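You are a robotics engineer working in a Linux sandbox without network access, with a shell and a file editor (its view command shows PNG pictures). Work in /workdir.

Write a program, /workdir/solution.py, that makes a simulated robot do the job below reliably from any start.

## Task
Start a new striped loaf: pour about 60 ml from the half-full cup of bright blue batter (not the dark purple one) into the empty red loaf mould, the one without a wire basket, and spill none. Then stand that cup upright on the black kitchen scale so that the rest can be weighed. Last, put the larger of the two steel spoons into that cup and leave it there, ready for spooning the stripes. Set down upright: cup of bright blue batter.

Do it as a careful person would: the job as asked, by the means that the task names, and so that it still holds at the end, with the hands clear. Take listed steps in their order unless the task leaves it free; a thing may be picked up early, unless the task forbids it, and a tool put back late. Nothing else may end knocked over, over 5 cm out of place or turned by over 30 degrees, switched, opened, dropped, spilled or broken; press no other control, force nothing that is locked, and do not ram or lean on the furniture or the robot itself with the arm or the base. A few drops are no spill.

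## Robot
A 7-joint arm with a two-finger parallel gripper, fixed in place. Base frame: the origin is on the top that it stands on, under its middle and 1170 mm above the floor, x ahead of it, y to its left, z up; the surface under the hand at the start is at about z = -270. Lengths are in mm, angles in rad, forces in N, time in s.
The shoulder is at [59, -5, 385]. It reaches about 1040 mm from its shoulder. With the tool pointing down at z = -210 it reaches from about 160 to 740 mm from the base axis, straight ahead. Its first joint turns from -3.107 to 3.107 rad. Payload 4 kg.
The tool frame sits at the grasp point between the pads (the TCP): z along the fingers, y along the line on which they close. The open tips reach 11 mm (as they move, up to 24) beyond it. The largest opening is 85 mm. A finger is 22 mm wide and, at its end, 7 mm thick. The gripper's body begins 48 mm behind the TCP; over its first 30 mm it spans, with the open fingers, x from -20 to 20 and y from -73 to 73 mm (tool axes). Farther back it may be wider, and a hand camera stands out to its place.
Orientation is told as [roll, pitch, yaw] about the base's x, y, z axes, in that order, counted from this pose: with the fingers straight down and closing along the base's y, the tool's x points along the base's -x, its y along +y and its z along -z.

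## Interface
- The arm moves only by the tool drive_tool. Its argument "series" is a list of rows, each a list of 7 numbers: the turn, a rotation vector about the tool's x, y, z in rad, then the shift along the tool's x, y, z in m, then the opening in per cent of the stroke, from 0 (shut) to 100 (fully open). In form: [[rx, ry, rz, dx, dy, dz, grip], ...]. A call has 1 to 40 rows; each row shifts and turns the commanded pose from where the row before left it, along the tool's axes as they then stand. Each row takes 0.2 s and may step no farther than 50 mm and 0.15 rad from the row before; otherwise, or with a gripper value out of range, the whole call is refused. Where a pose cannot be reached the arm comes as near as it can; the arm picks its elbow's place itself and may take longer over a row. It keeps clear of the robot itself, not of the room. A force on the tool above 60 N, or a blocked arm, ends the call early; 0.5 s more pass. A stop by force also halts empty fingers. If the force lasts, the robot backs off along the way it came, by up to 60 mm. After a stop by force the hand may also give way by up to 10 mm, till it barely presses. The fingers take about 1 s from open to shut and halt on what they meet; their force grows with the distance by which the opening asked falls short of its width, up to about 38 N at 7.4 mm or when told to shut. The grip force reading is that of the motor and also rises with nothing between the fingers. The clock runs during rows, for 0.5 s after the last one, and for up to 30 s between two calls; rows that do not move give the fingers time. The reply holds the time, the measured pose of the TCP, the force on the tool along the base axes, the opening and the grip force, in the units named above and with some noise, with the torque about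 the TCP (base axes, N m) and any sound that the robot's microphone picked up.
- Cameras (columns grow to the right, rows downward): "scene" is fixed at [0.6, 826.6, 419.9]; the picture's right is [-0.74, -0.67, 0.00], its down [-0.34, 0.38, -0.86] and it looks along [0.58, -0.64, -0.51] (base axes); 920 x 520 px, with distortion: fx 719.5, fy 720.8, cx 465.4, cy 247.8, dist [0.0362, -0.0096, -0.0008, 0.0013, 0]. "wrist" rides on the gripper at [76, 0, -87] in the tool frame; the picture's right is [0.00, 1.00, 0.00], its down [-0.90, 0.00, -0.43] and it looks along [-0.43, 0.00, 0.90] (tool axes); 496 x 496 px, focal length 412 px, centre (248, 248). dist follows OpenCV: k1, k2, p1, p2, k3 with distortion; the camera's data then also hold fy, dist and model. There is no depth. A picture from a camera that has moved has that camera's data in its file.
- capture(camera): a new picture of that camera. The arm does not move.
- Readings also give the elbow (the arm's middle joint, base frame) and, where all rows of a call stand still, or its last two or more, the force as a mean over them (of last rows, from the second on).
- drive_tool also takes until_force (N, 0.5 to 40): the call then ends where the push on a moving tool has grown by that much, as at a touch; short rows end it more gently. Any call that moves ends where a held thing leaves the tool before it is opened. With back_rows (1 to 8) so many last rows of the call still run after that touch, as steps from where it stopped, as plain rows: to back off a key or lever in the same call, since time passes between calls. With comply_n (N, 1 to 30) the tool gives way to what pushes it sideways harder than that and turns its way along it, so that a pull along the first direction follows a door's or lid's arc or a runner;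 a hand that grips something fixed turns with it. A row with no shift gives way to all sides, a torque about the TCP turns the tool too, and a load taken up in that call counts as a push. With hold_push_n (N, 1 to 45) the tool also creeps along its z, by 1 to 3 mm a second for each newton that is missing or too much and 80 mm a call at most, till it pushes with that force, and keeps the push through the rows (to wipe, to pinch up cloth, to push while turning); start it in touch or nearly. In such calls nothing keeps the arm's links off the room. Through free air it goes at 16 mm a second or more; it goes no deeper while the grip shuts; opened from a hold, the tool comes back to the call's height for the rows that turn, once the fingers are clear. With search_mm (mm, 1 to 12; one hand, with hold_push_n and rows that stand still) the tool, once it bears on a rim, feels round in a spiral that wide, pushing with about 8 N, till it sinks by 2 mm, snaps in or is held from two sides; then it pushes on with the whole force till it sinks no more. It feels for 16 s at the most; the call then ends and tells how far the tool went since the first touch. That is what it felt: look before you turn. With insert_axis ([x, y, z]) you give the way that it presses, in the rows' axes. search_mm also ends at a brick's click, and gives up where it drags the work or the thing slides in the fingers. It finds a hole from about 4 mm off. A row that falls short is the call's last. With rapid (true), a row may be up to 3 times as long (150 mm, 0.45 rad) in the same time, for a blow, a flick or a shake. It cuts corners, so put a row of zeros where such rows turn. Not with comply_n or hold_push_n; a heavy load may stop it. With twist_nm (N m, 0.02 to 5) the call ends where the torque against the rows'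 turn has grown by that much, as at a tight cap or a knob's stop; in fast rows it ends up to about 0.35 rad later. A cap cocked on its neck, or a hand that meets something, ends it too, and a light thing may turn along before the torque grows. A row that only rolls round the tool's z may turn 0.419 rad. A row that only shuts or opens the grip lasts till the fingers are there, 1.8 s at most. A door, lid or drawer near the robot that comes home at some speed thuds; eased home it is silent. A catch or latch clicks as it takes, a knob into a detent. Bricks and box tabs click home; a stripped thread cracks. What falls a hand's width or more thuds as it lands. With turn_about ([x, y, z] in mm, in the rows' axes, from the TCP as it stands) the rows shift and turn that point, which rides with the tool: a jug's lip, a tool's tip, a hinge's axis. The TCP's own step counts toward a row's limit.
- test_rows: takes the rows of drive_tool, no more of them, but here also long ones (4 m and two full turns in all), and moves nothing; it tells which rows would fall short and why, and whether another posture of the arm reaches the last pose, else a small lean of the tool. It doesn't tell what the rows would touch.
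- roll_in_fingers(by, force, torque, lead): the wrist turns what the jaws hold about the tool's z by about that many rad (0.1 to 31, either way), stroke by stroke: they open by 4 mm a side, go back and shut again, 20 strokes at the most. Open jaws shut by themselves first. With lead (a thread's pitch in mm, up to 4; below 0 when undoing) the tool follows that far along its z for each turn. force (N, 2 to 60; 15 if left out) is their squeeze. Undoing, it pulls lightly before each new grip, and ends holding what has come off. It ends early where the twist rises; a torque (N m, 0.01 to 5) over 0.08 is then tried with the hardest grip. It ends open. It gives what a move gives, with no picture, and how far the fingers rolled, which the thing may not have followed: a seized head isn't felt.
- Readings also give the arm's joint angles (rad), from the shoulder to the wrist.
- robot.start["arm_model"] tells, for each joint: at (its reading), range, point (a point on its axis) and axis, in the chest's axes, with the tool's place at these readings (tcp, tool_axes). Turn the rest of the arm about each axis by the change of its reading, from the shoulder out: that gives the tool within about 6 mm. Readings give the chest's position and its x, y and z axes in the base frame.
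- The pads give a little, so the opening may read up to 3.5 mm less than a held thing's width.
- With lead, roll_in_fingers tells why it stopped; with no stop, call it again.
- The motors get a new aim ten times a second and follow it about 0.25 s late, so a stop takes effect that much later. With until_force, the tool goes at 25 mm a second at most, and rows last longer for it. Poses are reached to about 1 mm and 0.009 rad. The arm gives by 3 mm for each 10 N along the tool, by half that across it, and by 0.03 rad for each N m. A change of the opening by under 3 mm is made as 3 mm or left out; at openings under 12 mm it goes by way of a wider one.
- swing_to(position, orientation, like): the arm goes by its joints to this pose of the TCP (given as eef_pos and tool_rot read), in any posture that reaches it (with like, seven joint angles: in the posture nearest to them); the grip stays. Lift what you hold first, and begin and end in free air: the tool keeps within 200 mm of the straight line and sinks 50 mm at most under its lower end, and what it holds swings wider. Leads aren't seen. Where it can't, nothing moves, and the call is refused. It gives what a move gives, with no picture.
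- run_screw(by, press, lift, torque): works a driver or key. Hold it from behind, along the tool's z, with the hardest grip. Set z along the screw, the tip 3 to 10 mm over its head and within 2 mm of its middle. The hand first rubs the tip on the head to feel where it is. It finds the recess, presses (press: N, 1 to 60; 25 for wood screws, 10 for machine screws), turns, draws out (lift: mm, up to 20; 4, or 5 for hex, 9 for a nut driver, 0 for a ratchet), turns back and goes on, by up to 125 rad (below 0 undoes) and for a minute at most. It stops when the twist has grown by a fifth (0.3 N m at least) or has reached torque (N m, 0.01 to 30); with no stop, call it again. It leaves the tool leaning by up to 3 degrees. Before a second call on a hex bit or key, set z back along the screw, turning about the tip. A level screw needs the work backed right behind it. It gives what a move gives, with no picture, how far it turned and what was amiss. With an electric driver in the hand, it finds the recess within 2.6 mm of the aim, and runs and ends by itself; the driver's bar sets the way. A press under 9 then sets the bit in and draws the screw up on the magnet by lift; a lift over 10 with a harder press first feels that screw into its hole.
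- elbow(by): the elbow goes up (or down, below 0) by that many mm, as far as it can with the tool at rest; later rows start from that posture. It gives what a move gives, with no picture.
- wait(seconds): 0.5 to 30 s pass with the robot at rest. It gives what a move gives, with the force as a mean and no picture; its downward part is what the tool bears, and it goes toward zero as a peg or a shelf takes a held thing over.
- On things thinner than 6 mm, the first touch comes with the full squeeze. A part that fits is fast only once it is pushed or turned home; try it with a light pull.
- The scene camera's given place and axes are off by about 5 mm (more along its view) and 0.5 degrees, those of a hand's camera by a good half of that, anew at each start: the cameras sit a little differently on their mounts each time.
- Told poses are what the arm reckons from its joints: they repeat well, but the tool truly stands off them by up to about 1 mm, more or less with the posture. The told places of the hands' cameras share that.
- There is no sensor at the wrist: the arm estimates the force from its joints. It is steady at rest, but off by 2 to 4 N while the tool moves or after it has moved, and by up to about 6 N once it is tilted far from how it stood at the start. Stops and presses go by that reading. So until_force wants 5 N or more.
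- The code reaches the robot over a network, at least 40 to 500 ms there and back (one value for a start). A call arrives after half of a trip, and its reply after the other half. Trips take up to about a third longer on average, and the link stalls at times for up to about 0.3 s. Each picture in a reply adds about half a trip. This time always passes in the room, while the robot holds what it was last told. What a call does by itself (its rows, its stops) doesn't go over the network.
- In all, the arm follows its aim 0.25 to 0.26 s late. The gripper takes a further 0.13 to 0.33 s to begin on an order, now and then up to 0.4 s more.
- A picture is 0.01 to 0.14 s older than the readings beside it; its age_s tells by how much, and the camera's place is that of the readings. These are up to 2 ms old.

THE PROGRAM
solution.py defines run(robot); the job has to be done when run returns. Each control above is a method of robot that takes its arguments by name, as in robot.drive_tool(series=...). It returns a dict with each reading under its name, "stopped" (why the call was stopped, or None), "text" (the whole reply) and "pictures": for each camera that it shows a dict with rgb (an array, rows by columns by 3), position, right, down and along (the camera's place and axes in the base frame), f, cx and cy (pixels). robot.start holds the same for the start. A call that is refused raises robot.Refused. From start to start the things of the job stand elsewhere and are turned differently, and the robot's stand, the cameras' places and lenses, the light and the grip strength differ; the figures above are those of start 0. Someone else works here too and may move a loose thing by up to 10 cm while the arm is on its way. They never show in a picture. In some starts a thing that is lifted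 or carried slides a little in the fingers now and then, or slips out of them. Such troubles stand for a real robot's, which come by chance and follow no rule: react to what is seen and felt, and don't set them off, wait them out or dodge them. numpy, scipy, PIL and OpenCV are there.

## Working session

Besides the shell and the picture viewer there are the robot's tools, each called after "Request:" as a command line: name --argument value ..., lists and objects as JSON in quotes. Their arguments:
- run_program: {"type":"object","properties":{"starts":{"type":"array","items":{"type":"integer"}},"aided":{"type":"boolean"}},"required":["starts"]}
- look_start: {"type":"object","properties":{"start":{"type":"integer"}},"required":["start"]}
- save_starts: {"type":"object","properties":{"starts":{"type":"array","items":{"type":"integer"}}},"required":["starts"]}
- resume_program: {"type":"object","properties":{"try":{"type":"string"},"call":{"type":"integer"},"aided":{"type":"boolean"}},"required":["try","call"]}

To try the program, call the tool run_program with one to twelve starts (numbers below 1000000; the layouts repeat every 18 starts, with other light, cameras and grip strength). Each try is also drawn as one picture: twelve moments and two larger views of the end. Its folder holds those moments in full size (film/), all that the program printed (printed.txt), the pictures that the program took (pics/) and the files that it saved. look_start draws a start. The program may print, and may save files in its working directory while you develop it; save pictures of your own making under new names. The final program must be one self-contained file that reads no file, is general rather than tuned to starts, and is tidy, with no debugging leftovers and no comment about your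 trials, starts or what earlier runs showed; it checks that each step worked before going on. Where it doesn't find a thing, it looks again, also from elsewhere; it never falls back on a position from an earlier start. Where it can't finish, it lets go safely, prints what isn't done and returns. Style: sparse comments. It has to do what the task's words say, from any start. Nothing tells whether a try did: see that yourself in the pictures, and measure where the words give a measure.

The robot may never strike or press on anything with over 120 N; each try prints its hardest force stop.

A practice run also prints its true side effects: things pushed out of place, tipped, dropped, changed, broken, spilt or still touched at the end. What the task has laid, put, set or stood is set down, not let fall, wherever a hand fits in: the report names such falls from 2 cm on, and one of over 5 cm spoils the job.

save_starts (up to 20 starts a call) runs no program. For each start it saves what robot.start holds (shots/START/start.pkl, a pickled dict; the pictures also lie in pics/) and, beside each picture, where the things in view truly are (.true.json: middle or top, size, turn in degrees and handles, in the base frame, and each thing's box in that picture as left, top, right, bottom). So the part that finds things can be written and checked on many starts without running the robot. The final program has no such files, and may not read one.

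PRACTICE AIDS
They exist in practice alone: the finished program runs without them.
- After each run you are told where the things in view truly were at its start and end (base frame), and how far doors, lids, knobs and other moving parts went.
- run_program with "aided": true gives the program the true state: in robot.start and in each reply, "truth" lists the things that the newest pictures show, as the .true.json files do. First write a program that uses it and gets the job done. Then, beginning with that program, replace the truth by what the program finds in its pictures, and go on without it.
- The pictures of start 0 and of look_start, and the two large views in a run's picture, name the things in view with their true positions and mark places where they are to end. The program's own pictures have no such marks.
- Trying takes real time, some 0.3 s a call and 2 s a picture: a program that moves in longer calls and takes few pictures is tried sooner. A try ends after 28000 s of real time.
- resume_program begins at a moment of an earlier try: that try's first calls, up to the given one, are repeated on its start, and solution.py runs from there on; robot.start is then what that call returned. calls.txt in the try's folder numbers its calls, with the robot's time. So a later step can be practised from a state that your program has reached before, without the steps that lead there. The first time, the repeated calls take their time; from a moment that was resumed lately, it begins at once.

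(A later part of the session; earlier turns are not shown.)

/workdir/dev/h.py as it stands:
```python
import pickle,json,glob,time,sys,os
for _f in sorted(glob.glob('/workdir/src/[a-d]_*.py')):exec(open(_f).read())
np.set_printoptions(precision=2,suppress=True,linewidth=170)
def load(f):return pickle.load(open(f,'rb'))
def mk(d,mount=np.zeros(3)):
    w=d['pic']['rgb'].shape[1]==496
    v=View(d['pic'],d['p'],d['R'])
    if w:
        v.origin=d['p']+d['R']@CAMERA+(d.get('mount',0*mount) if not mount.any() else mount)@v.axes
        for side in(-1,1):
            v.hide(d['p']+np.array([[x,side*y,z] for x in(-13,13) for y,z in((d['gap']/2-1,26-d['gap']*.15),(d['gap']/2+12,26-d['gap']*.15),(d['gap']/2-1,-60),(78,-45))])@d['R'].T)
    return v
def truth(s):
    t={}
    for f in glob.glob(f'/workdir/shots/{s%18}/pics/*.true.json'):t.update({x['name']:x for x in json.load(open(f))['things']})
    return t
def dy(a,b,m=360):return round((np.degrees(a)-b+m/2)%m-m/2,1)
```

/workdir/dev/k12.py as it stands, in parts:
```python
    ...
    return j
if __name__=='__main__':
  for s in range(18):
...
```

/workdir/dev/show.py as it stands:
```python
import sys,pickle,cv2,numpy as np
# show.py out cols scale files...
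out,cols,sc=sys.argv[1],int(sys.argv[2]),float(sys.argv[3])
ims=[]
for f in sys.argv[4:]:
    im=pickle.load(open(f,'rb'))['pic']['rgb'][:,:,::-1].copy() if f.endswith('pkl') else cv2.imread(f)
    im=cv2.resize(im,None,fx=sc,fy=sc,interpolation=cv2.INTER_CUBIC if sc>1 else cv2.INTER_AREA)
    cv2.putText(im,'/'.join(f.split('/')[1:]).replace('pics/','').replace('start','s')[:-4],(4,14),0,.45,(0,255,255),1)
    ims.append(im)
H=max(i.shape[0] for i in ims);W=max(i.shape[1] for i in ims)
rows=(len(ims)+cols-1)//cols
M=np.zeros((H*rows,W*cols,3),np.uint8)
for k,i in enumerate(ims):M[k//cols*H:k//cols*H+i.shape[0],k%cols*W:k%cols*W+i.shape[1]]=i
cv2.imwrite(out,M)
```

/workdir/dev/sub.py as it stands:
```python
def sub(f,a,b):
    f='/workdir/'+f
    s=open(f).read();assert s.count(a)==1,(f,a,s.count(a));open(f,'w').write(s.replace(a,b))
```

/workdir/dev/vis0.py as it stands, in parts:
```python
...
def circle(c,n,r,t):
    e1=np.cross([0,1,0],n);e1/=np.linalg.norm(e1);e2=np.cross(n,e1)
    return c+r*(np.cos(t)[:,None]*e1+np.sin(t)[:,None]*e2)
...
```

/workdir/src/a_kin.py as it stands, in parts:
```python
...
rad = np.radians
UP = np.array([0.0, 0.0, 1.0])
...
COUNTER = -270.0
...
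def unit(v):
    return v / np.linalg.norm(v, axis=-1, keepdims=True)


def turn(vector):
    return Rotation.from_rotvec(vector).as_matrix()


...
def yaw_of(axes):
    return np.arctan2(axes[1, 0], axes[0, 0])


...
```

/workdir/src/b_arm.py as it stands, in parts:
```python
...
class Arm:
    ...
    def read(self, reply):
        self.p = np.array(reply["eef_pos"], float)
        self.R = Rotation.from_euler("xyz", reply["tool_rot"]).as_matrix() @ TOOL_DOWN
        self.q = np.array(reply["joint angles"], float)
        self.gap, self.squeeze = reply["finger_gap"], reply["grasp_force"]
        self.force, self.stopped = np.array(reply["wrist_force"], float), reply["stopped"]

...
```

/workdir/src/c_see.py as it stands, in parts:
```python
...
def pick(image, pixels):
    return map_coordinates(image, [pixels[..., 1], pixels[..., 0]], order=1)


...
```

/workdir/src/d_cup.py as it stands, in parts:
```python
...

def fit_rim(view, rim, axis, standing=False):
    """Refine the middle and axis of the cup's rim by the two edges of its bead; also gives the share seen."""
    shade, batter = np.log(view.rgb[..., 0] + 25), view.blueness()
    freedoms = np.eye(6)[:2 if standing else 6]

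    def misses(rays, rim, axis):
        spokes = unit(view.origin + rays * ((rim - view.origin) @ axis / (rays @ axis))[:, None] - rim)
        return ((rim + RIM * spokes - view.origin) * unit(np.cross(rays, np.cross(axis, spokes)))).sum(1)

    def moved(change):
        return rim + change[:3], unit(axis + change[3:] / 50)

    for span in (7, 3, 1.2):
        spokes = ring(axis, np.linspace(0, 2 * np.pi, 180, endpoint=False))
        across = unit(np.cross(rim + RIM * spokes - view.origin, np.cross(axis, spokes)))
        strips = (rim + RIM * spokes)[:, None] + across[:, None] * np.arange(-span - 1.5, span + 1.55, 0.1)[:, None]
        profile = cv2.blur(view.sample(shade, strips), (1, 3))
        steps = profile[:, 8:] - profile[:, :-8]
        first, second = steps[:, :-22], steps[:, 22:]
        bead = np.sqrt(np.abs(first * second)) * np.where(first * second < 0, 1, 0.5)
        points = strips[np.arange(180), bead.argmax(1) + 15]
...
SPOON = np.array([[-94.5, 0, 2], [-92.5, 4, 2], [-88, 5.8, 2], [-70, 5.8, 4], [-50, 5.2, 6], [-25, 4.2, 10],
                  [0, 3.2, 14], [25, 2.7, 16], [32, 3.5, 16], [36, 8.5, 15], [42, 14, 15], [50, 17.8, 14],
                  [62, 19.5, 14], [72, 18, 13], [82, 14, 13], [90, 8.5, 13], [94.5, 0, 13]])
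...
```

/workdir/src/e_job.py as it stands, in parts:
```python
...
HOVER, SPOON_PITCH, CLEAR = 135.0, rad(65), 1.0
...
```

```bash
cd /workdir && for s in 0 10; do echo == $s; tail -22 runs/021_start$s/moves.txt | cut -c1-200; done; echo == 9; tail -14 runs/021_start9/moves.txt | cut -c1-200; ls runs/021_start10 runs/021_start9 | grep pkl | tr '\n' ' '; python3 dev/show.py /tmp/m.png 4 .8 $(ls runs/021_start10/*.pkl | tail -7) $(ls runs/021_start9/*.pkl | tail -1)
```

```text
== 0
257.5 shift_spoon.let_go_of_spoon [ 399.8  479.7 -125.3] q[ 1.3   1.54  0.75  1.16  2.02 -0.86 -2.51] F[ 0.2 -2.  -0.3] gap 85.1 0.0  
260.3 put_spoon.locate_spoon [382.4 625.  -39.1] q[ 1.49  1.36  0.56  1.38  1.45 -0.2  -2.54] F[-0.7 -0.8 -1.1] gap 85.1 0.1  
263.7 put_spoon.locate_spoon [279.8 491.2  29.2] q[ 1.57  1.12  0.14  1.6   0.87  0.64 -2.37] F[ 0.  -1.7  0.4] gap 85.1 0.0  
# 40_put_spoon.locate_spoon_w
# find_spoon [400. 480.] 0.94 0.66
269.9 put_spoon.take_spoon [198.5 744.9  32.9] q[ 1.58  1.22  0.23  1.29  0.62  0.07 -1.66] F[-1.7 -1.  -0.5] gap 85.1 0.0  
273.0 put_spoon.take_spoon [126.  938.5 216.7] q[ 1.57  1.3   0.27  1.    0.3  -0.51 -0.83] F[-2.8 -1.7  0.7] gap 85.1 0.1  
276.0 put_spoon.take_spoon [ 64.6 945.7 469.8] q[ 1.59  1.4   0.38  0.7   0.01 -1.1  -0.1 ] F[-5.6 -1.5  2.9] gap 85.1 0.1  
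278.5 put_spoon.take_spoon [353.8 786.7 113. ] q[ 1.3   1.45  0.2   1.32  0.01 -1.1  -0.08] F[-5.  -1.5  2.7] gap 85.1 0.2  
281.0 put_spoon.take_spoon [ 371.3  439.6 -109.5] q[ 1.01  1.52  0.06  1.95 -0.01 -1.11 -0.09] F[-1.4 -1.3  0.1] gap 85.1 0.1  
# 41_put_spoon.take_spoon_w
283.3 put_spoon.take_spoon [ 371.   440.7 -199.2] q[ 1.01  1.73  0.05  1.72 -0.02 -1.09 -0.08] F[-1.4 -0.5  0.9] gap 85.1 0.0  
# 42_put_spoon.take_spoon_w
285.9 take_spoon.jaws [ 370.6  440.5 -199.5] q[ 1.01  1.73  0.05  1.72 -0.02 -1.09 -0.08] F[-1.7 -1.  -0.1] gap 31.9 0.1  
287.7 put_spoon.take_spoon [ 371.2  441.2 -236.4] q[ 1.01  1.81  0.05  1.61 -0.02 -1.06 -0.07] F[-1.2 -0.4  0.9] gap 31.9 0.0  
# 43_put_spoon.take_spoon_w
289.8 put_spoon.take_spoon [ 370.5  439.8 -244.9] q[ 1.01  1.83  0.04  1.59 -0.04 -1.07 -0.07] F[-0.5 -0.9  1.7] gap 31.9 0.1  
292.1 take_spoon.jaws [ 370.6  439.8 -244.8] q[ 1.01  1.83  0.04  1.59 -0.04 -1.07 -0.07] F[-0.6 -0.6  1.8] gap 10.4 37.1  
# 44_put_spoon.take_spoon_w
293.6 put_spoon.take_spoon [ 371.1  439.3 -237.1] q[ 1.01  1.81  0.05  1.61 -0.04 -1.07 -0.08] F[-2.2 -1.1 -1.7] gap 2.9 32.6  
# 45_put_spoon.take_spoon_w
295.5 put_spoon [ 371.1  439.5 -197. ] q[ 1.01  1.72  0.05  1.73 -0.03 -1.1  -0.08] F[-2.7 -1.   0.6] gap 0.0 30.4 stopped in row 4: the held thing left the tool; the commanded pose is now the measure
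== 10
# 14_put_spoon.locate_spoon_w
# find_spoon [592. 506.] 0.23 0.62
80.2 put_spoon.take_spoon [538.8 518.6 -18.9] q[ 1.15  1.4   0.05  1.2  -1.74 -0.71  0.73] F[-1.1  1.   1.8] gap 85.1 0.0  
82.7 put_spoon.take_spoon [ 544.6  494.6 -110.1] q[ 1.07  1.52  0.09  1.29 -1.15 -0.54  0.37] F[-1.9  0.3  2.2] gap 85.1 0.0  
# 15_put_spoon.take_spoon_w
84.5 put_spoon.take_spoon [ 543.4  495.5 -199. ] q[ 1.07  1.73  0.09  1.07 -1.18 -0.53  0.39] F[1.7 1.4 2. ] gap 85.1 0.1  
# 16_put_spoon.take_spoon_w
86.6 take_spoon.jaws [ 543.8  495.3 -199.3] q[ 1.06  1.73  0.09  1.06 -1.2  -0.52  0.41] F[-0.3  0.6  2.2] gap 32.4 0.1  
88.3 put_spoon.take_spoon [ 543.5  495.5 -237. ] q[ 1.06  1.84  0.08  0.93 -1.24 -0.53  0.46] F[-0.1 -1.   0.7] gap 32.4 0.1  
# 17_put_spoon.take_spoon_w
89.5 TOUCH.wait [ 543.6  495.8 -236.5] q[ 1.06  1.84  0.08  0.93 -1.24 -0.53  0.46] F[ 0.  -1.   0.7] gap 32.4 0.0  
93.7 take_spoon.TOUCH [ 543.9  494.6 -245.8] q[ 1.06  1.86  0.08  0.9  -1.26 -0.53  0.48] F[ 0.8 -0.3  3.3] gap 32.4 0.3 stopped in row 18: the force on the tool changed by as much as was asked; the c
94.8 TOUCH.wait [ 543.8  494.8 -245.8] q[ 1.06  1.86  0.08  0.9  -1.26 -0.53  0.48] F[ 0.6 -0.4  3.1] gap 32.4 0.0  
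96.0 take_spoon.TOUCH [ 544.6  493.9 -239.9] q[ 1.06  1.84  0.08  0.92 -1.25 -0.52  0.47] F[ 1.9 -0.2  1.6] gap 32.4 0.0  
97.2 put_spoon.take_spoon [ 544.3  495.3 -244.5] q[ 1.06  1.86  0.08  0.9  -1.26 -0.52  0.49] F[-0.1  1.2  1.7] gap 32.4 0.1  
99.4 take_spoon.jaws [ 544.4  495.1 -244.7] q[ 1.06  1.86  0.08  0.9  -1.26 -0.52  0.49] F[-0.1  1.   1.6] gap 10.4 40.7  
# 18_put_spoon.take_spoon_w
100.6 put_spoon.take_spoon [ 544.1  495.2 -236.2] q[ 1.06  1.83  0.08  0.93 -1.25 -0.52  0.47] F[0.3 1.8 1.4] gap 10.4 40.5  
# 19_put_spoon.take_spoon_w
102.2 put_spoon [ 543.5  495.2 -196.1] q[ 1.07  1.73  0.08  1.07 -1.19 -0.53  0.41] F[0.4 0.2 0.2] gap 10.4 40.3  
# 20_put_spoon_w
103.9 put_spoon [543.6 496.  -84. ] q[ 1.07  1.46  0.08  1.35 -1.16 -0.53  0.39] F[-1.6 -0.8  1.8] gap 0.0 32.8 stopped in row 6: the held thing left the tool; the commanded pose is now the measured o
== 9
# find_scale (array([ 422. ,  250. , -260.5]), np.float64(91.5)) 0.68
27.5 survey [ 71.1 322.1  27.5] q[ 1.89  1.08 -0.25  2.17 -1.7  -0.81 -0.21] F[ 0.5  1.  -0.3] gap 85.2 0.1  
# 04_survey_w
# find_cup [ 175.62  330.02 -171.  ] 0.47
31.3 take_cup.locate_cup [323.1 446.   28.4] q[ 1.45  1.1   0.1   1.66 -2.19 -0.64  0.67] F[0.9 0.  0.8] gap 85.2 0.0  
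# 05_take_cup.locate_cup_w
# find_cup [ 501.18  434.32 -171.  ] 0.68
35.3 take_cup [404.5 421.  -56.9] q[ 1.48  1.6   0.08  1.65 -1.29 -1.14 -0.14] F[-1.2  3.7  1.1] gap 85.2 0.0  
37.2 take_cup [ 403.5  421.2 -176.4] q[ 1.47  1.89  0.07  1.29 -1.33 -1.13 -0.05] F[-0.8  3.4 -0.9] gap 85.2 0.0  
# 06_take_cup_w
39.3 take_cup [ 445.   427.9 -192.6] q[ 1.4   1.93  0.11  1.19 -1.3  -1.08 -0.  ] F[-1.1  2.2 -1.4] gap 85.2 0.0  
# 07_take_cup_w
42.2 take_cup [ 496.1  435.4 -213.6] q[ 1.31  2.    0.16  1.02 -1.28 -1.02  0.08] F[1.4 2.1 1. ] gap 85.2 0.0  
# 08_take_cup_w
00_survey_w.pkl 01_survey_w.pkl 02_survey.locate_w.pkl 03_survey.locate_w.pkl 04_survey.locate_w.pkl 05_survey_w.pkl 06_take_cup.locate_cup_w.pkl 07_take_cup_w.pkl 08_take_cup_w.pkl 09_take_cup_w.pkl 10_take_cup.check_cup_w.pkl 11_take_cup.check_cup_w.pkl 12_stand_cup.check_cup_w.pkl 13_locate_cup_w.pkl 14_put_spoon.locate_spoon_w.pkl 15_put_spoon.take_spoon_w.pkl 16_put_spoon.take_spoon_w.pkl 17_put_spoon.take_spoon_w.pkl 18_put_spoon.take_spoon_w.pkl 19_put_spoon.take_spoon_w.pkl 20_put_spoon_w.pkl 00_survey_w.pkl 01_survey_w.pkl 02_survey.locate_w.pkl 03_survey.locate_w.pkl 04_survey_w.pkl 05_take_cup.locate_cup_w.pkl 06_take_cup_w.pkl 07_take_cup_w.pkl 08_take_cup_w.pkl 
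```

View /tmp/m.png

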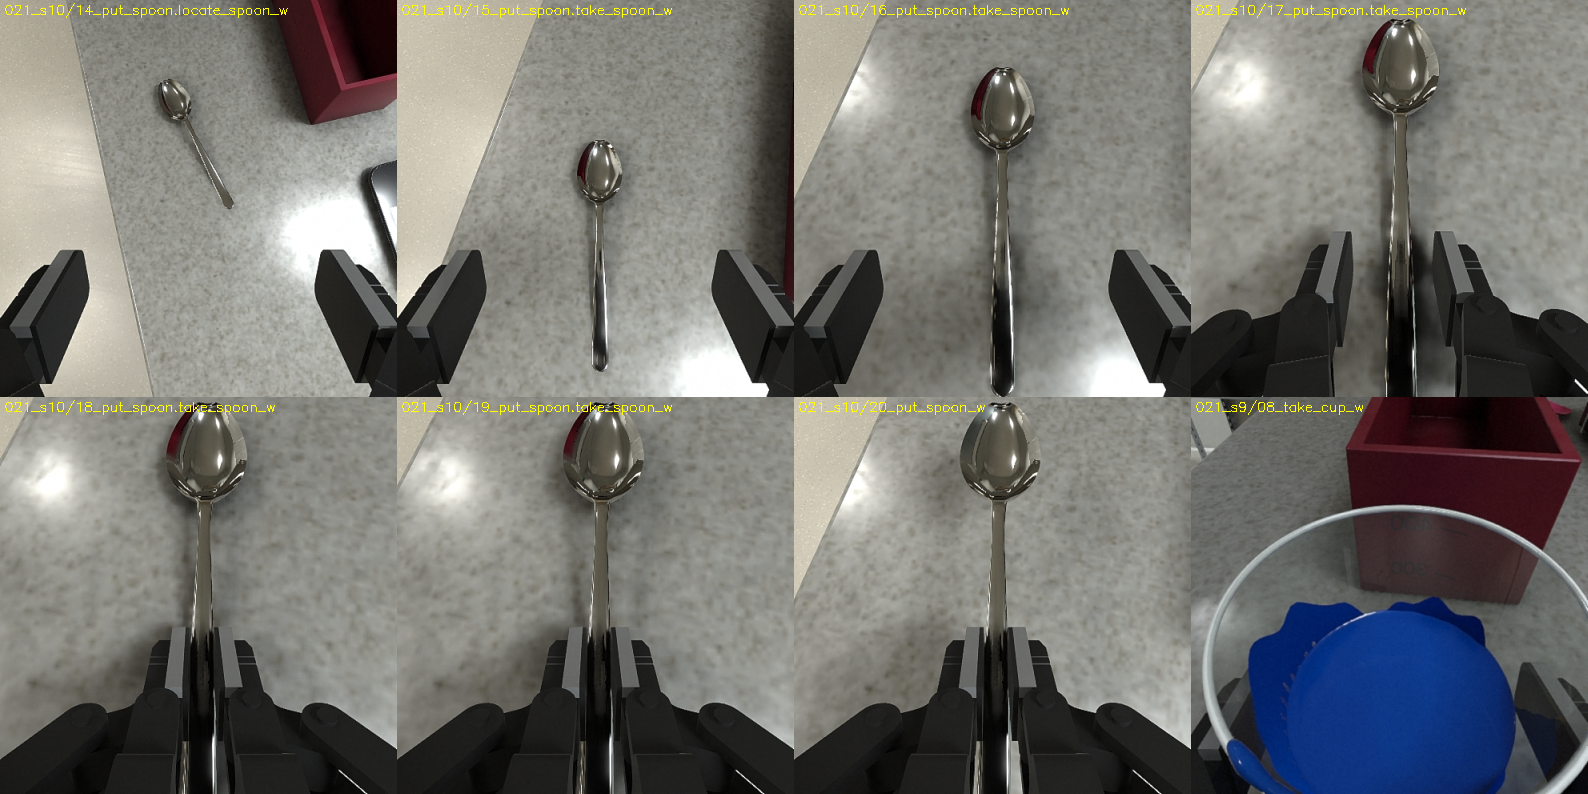

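```bash
cd /workdir && for s in 5 7 13 15; do echo == $s; grep -A40 'take_spoon.jaws' runs/021_start$s/moves.txt | grep -v '^#' | awk '{print $1,$2}' | paste -sd' ' | cut -c1-10;  grep -v '^#' runs/021_start$s/moves.txt | grep -E 'spoon' | grep -oE 'gap [0-9.]+ [0-9.]+' | cut -c5- | uniq | paste -sd'|' ; done; python3 dev/show.py /tmp/m.png 4 .8 $(ls runs/021_start0/*.pkl | tail -3) $(ls runs/021_start0/*take_spoon*.pkl | head -5 | tail -1)  $(ls runs/021_start5/*_w.pkl | tail -11 | head -4) $(ls runs/021_start5/*_w.pkl | tail -6| head -2) $(ls runs/021_start5/*_w.pkl | tail -2)
```

```text
== 5
88.1 take_
85.1 0.1|85.1 0.0|31.8 0.0|31.8 0.2|2.2 39.3|2.2 39.0|2.2 39.1|2.2 38.6|3.0 39.1|3.0 38.9|3.0 39.0|3.0 38.9|34.8 0.0|85.1 0.0|85.1 0.1|85.1 0.2|85.1 0.0|85.1 0.1|31.8 0.0|31.8 0.1|31.8 0.0|31.8 0.1|7.8 44.1|7.8 43.8|7.8 45.0|7.8 45.1|7.8 44.2|7.8 44.3|7.8 44.2|7.8 44.5|34.8 0.2|34.8 0.1|85.1 0.0|85.1 0.1|85.1 0.0|85.1 0.1|32.6 0.1|32.6 0.0|10.0 45.6|10.0 44.7|10.0 44.6|10.0 44.8|10.0 44.5|10.0 44.9|10.0 45.0|10.0 44.4|10.0 45.0|9.6 44.6|9.6 44.7|35.1 0.1|85.1 0.0
== 7
90.2 take_
85.3 0.2|85.3 0.1|85.3 0.0|31.6 0.0|31.6 0.2|31.6 0.1|32.1 0.1|32.1 0.0|7.6 21.4|7.6 22.4|7.6 21.9|7.6 21.8|7.6 21.4|7.6 22.3|7.6 21.9|7.6 21.8|35.1 0.1|35.1 0.0|85.3 0.0|85.3 0.1|85.3 0.0|85.3 0.1|31.6 0.0|32.1 0.0|32.1 0.1|32.1 0.0|10.5 21.8|10.5 22.0|10.5 21.6|10.5 22.0|10.5 21.7|10.5 22.2|10.5 21.6|10.5 21.8|10.5 21.5|10.5 22.2|10.5 21.8|10.5 22.0|35.1 0.0|35.1 0.1|85.3 0.0
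== 13
100.4 take
85.1 0.0|85.1 0.1|31.7 0.1|31.7 0.0|8.0 21.9|8.0 21.6|8.0 21.8|8.0 22.3|8.0 21.7|6.7 19.5|6.4 21.6|6.4 21.4|34.7 0.0|85.1 0.1|85.1 0.0|85.1 0.1|85.1 0.0|85.1 0.2|32.0 0.0|32.0 0.1|32.0 0.0|10.4 21.9|10.4 22.0|10.4 21.7|10.4 22.0|10.4 21.8|9.9 21.3|9.9 21.9|9.9 21.5|9.9 21.4|9.9 22.1|9.9 21.8|34.7 0.1|85.1 0.1
== 15
100.3 take
85.2 0.0|85.2 0.1|32.0 0.2|32.0 0.0|32.0 0.1|32.0 0.0|32.0 0.1|2.4 17.7|2.4 17.6|2.4 17.3|2.4 17.8|2.4 18.0|2.4 16.9|2.4 17.6|2.4 17.7|34.8 0.2|34.8 0.1|84.8 0.3|84.8 0.2|84.8 0.0|84.8 0.1|84.8 0.0|84.8 0.2|84.8 0.1|84.8 0.0|32.0 0.2|32.0 0.0|32.0 0.1|10.4 23.3|10.4 22.6|10.4 22.3|10.4 23.2|10.4 22.9|10.4 22.2|10.4 23.0|10.4 22.6|10.4 23.2|10.4 22.4|10.4 22.3|10.4 22.6|10.4 22.8|35.2 0.2|35.2 0.0|84.8 0.1
```

View /tmp/m.png

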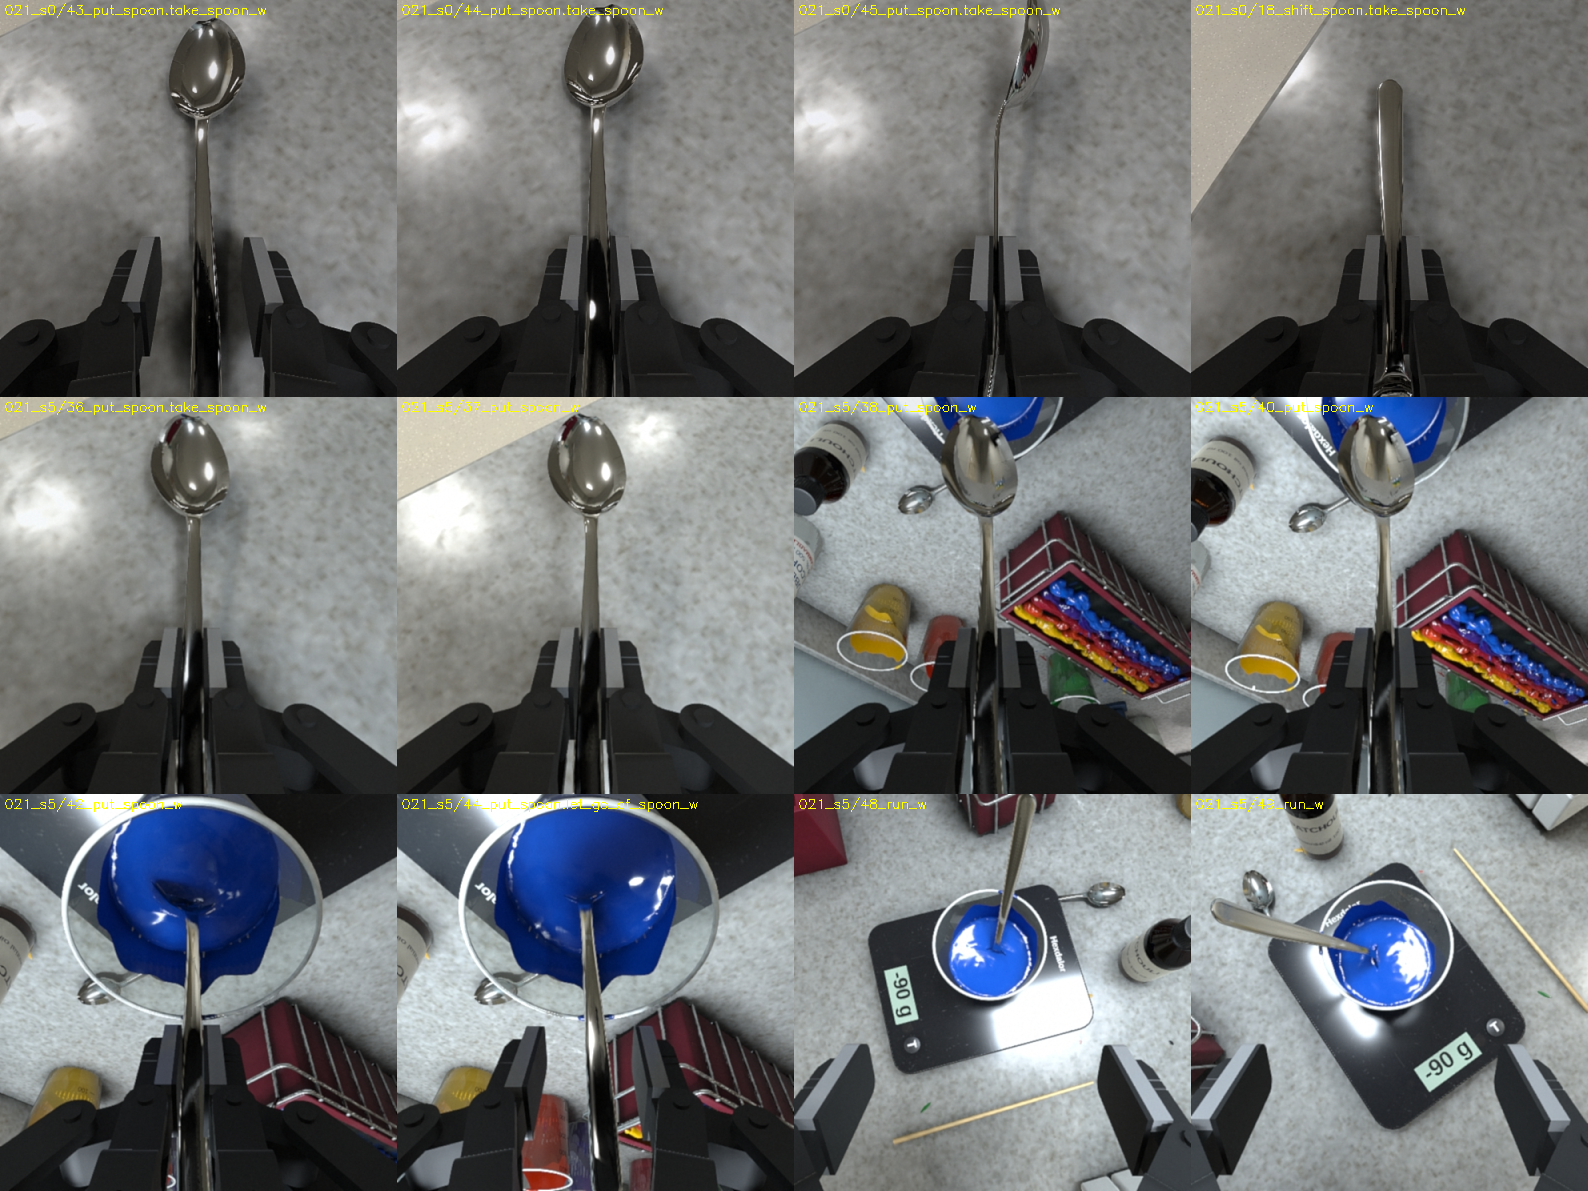

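```bash
cd /workdir
python3 - <<'E'
exec(open('/workdir/dev/h.py').read())
rim=np.array([501.18,434.32,-171])
for f in sorted(glob.glob('runs/021_start9/0[678]*.pkl')):
    d=load(f);v=mk(d);rim,ax,seen=fit_rim(v,rim,UP);print(rim,ax,seen,d['mount'])
    for r0 in([500,435,-171],[500,431,-171],[503,428,-171]):print('   ',fit_rim(v,np.array(r0,float),UP))
E
grep find_mount runs/*_start9/moves.txt; python3 dev/show.py /tmp/m.png 3 1 runs/021_start9/0[678]*.pkl runs/019_start9/0[678]*.pkl
```

```text
[ 500.12  435.17 -170.56] [-0.01  0.    1.  ] 1.0 [-3.46 -4.81  3.49]
    (array([ 500.12,  435.16, -170.55]), array([-0.01,  0.  ,  1.  ]), np.float64(1.0))
    (array([ 500.12,  435.17, -170.55]), array([-0.01,  0.  ,  1.  ]), np.float64(1.0))
    (array([ 500.15,  435.17, -170.57]), array([-0.01,  0.  ,  1.  ]), np.float64(0.9942196531791907))
[ 500.37  435.59 -170.82] [-0.  0.  1.] 1.0 [-3.46 -4.81  3.49]
    (array([ 500.37,  435.58, -170.82]), array([-0.,  0.,  1.]), np.float64(1.0))
    (array([ 500.38,  435.58, -170.83]), array([-0.,  0.,  1.]), np.float64(1.0))
    (array([ 500.37,  435.58, -170.81]), array([-0.,  0.,  1.]), np.float64(1.0))
[ 499.43  438.94 -170.67] [-0.01  0.05  1.  ] 0.639344262295082 [-3.46 -4.81  3.49]
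    (array([ 501.83,  437.94, -171.29]), array([0.01, 0.03, 1.  ]), np.float64(0.78125))
    (array([ 500.15,  436.01, -170.56]), array([0., 0., 1.]), np.float64(0.9464285714285714))
    (array([ 500.14,  435.95, -170.51]), array([0., 0., 1.]), np.float64(0.9821428571428571))
runs/019_start9/moves.txt:# find_mount [-3.28 -4.53  3.36]
runs/021_start9/moves.txt:# find_mount [-3.46 -4.81  3.49]
```

View /tmp/m.png

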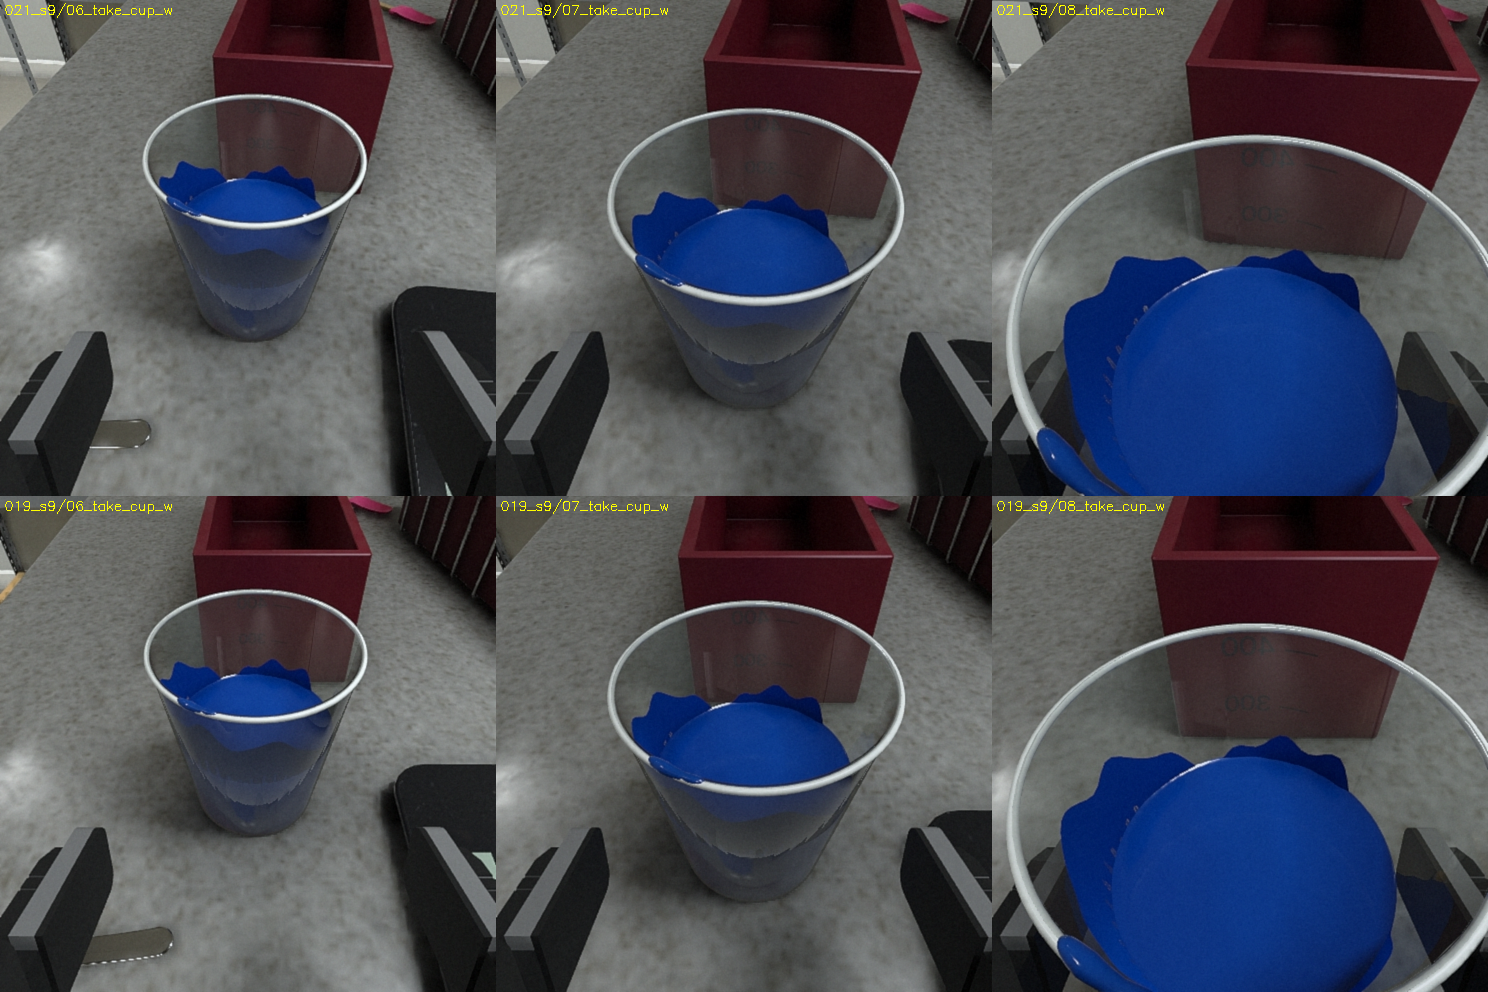

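```bash
cd /workdir && python3 - <<'E'
exec(open('/workdir/dev/sub.py').read())
sub('src/d_cup.py','''def fit_rim(view, rim, axis, standing=False):
    """Refine the middle and axis of the cup's rim by the two edges of its bead; also gives the share seen."""
''','''def fit_rim(view, rim, axis, standing=False):
    """Refine the middle and axis of the cup's rim by the two edges of its bead; also gives the share seen."""
    fits = [snap_rim(view, rim, axis, standing, spans) for spans in ((2.5, 1.2), (7, 3, 1.2))]
    return max(fits, key=lambda fit: fit[2])


def snap_rim(view, rim, axis, standing, spans):
''')
sub('src/d_cup.py','for span in (7, 3, 1.2):','for span in spans:')
s=open('src/d_cup.py').read()
s+='''

def outline(half):
    """Points along a mirrored outline, and the outward normal at each."""
    whole = np.vstack([half, half[-2::-1] * [1, -1, 1]])
    points = np.vstack([np.linspace(a, b, 5)[1::2] for a, b in zip(whole, whole[1:])])
    return points, np.repeat(unit(np.cross(UP, np.diff(whole, axis=0))), 2, axis=0)


def fit_spoon(view, spoon, pivot, reach):
    """Refine the spoon's middle and axes by its outline; also gives how well that shows.

    The spoon may have shifted along and turned about each of its axes, at the pivot, as far as the reach says.
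    """
    points, normals = outline(SPOON)
    across = points + normals * np.array([-0.7, 0.7, 2.1])[:, None, None] - pivot
    planes = cv2.split(np.log(view.rgb + 15))

    def pose(changes):
        axes = spoon[1] @ turn(changes[:, 3:])
        return spoon[0] + (pivot + changes[:, :3]) @ spoon[1].T, axes

    def scores(changes):
        origin, axes = pose(changes)
        pixels = view.pixels(origin[:, None, None] + np.einsum("nij,spj->nspi", axes, across))
        inner, outer, beyond = np.moveaxis(np.stack([pick(plane, pixels) for plane in planes], -1), 1, 0)
        edge, noise = (np.minimum(np.abs(a - outer).mean(-1), 0.3) for a in (inner, beyond))
        seen = pick(view.clear, pixels).min(1)
        return ((edge - 0.6 * noise) * seen).sum(1) / np.maximum(seen.sum(1), 0.6 * len(points)) / 0.3

    step = np.array([1.5, 1.0, 1.5, 0.1, 0.012, 0.012])
    ranges = [np.arange(-(r // s), r // s + 1) * s for r, s in zip(reach, step)]
    changes = np.array(list(product(*ranges)))
    best = changes[scores(changes).argmax()]
    free = np.array(reach) > 0
    fit = minimize(lambda x: -scores((best + x * step * free)[None])[0], np.zeros(6), method="Nelder-Mead",
                   options={"initial_simplex": np.vstack([np.zeros(6), np.eye(6)]) - 0.3, "maxfev": 250})
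    origin, axes = pose((best + fit.x * step * free)[None])
    return (origin[0] - axes[0] @ pivot, axes[0]), -fit.fun
'''
open('src/d_cup.py','w').write(s)
E
cat > dev/s2.py <<'E'
exec(open('/workdir/dev/h.py').read())
rng=np.random.default_rng(0);ims=[]
def draw(v,sp,txt):
    im=cv2.resize(v.rgb[...,::-1].astype(np.uint8),None,fx=2,fy=2,interpolation=cv2.INTER_CUBIC)
    for q in v.pixels(sp[0]+outline(SPOON)[0]@sp[1].T)*2+.5:cv2.circle(im,(int(q[0]*8),int(q[1]*8)),10,(0,0,255),-1,cv2.LINE_AA,3)
    im=im[:,350:650].copy();cv2.putText(im,txt,(4,20),0,.6,(0,255,255),2);return im
if __name__=='__main__':
  for f in sorted(glob.glob('runs/021*/*take_spoon*.pkl')):
    d=load(f)
    if d['gap']<80:continue
    t=[x for x in d['truth'] if x['name']=='spoon'][0];v=mk(d)
    sp=np.r_[t['centre'][:2]+rng.uniform(-4,4,2),COUNTER],turn(rad(t['yaw']+rng.uniform(-3,3))*UP)
    t0=time.time();(m,A),sc=fit_spoon(v,sp,np.zeros(3),(7,7,0,0,0,.09))
    bad=fit_spoon(v,(sp[0]+sp[1]@[0,45,0],sp[1]),np.zeros(3),(7,7,0,0,0,.09))[1]
    print(f[5:35],round(d['p'][2]),((m[:2]-t['centre'][:2])@A[:2,:2]).round(1),dy(yaw_of(A),t['yaw']),round(sc,2),round(bad,2),round(time.time()-t0,1))
    if d['p'][2]<-150:ims.append(draw(v,(m,A),f[9:20]))
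  cv2.imwrite('/tmp/m.png',np.hstack(ims[:7]))
E
python3 dev/s2.py
```

```text
021_start0/14_shift_spoon.take -110 [-0.5  0.4] -1.1 0.57 0.1 0.2
021_start0/15_shift_spoon.take -198 [-1.3  0.6] -0.6 0.56 0.09 0.2
021_start0/23_shift_spoon.take -110 [ 0.8 -1.9] -0.1 0.59 0.09 0.2
021_start0/24_shift_spoon.take -201 [-4.6  6.9] -3.5 0.49 0.07 0.2
021_start0/32_shift_spoon.take -110 [ 1.9 -2.1] 1.2 0.51 0.05 0.2
021_start0/33_shift_spoon.take -201 [-3.1  0.1] 2.4 0.48 0.1 0.2
021_start0/41_put_spoon.take_s -110 [1.3 3.8] -4.0 0.44 0.08 0.2
021_start0/42_put_spoon.take_s -199 [ 2.5 -1.8] 0.2 0.43 0.09 0.2
021_start10/15_put_spoon.take_ -110 [-0.7  0.4] -0.1 0.54 0.1 0.2
021_start10/16_put_spoon.take_ -199 [-0.4  0.1] -0.1 0.62 0.11 0.2
021_start13/14_shift_spoon.tak -108 [-0.7  1. ] 0.3 0.53 0.07 0.2
021_start13/15_shift_spoon.tak -198 [-0.3  0.8] 0.4 0.56 0.08 0.2
021_start13/23_put_spoon.take_ -109 [ 2.2 -2. ] 0.9 0.5 0.07 0.2
021_start13/24_put_spoon.take_ -200 [1.6 2.4] -3.2 0.46 0.09 0.2
021_start15/14_shift_spoon.tak -108 [0.4 0.2] 0.7 0.53 0.12 0.2
021_start15/15_shift_spoon.tak -199 [1.  0.4] -0.1 0.62 0.13 0.2
021_start15/23_put_spoon.take_ -109 [ 1.2 -2.5] 3.4 0.5 0.07 0.2
021_start15/24_put_spoon.take_ -200 [-0.7 -0.6] -2.1 0.46 0.1 0.2
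021_start5/14_shift_spoon.take -110 [ 1.4 -0.3] -0.6 0.47 0.08 0.2
021_start5/15_shift_spoon.take -199 [ 0.  -0.5] -0.7 0.56 0.07 0.2
021_start5/23_shift_spoon.take -111 [2.1 0.1] -0.3 0.51 0.08 0.2
021_start5/24_shift_spoon.take -201 [2.  0.8] -0.5 0.56 0.05 0.2
021_start5/32_put_spoon.take_s -110 [-0.2  0.3] -1.1 0.46 0.09 0.2
021_start5/33_put_spoon.take_s -200 [-0.2 -0.1] -1.7 0.47 0.06 0.2
021_start7/14_shift_spoon.take -111 [ 0.3 -0.4] -0.7 0.61 0.08 0.2
021_start7/15_shift_spoon.take -200 [ 1.4 -0.6] -0.4 0.64 0.09 0.2
021_start7/23_put_spoon.take_s -110 [-0.5 -0.3] -0.2 0.54 0.09 0.2
021_start7/24_put_spoon.take_s -200 [1.1 0.1] -0.6 0.54 0.11 0.2
```

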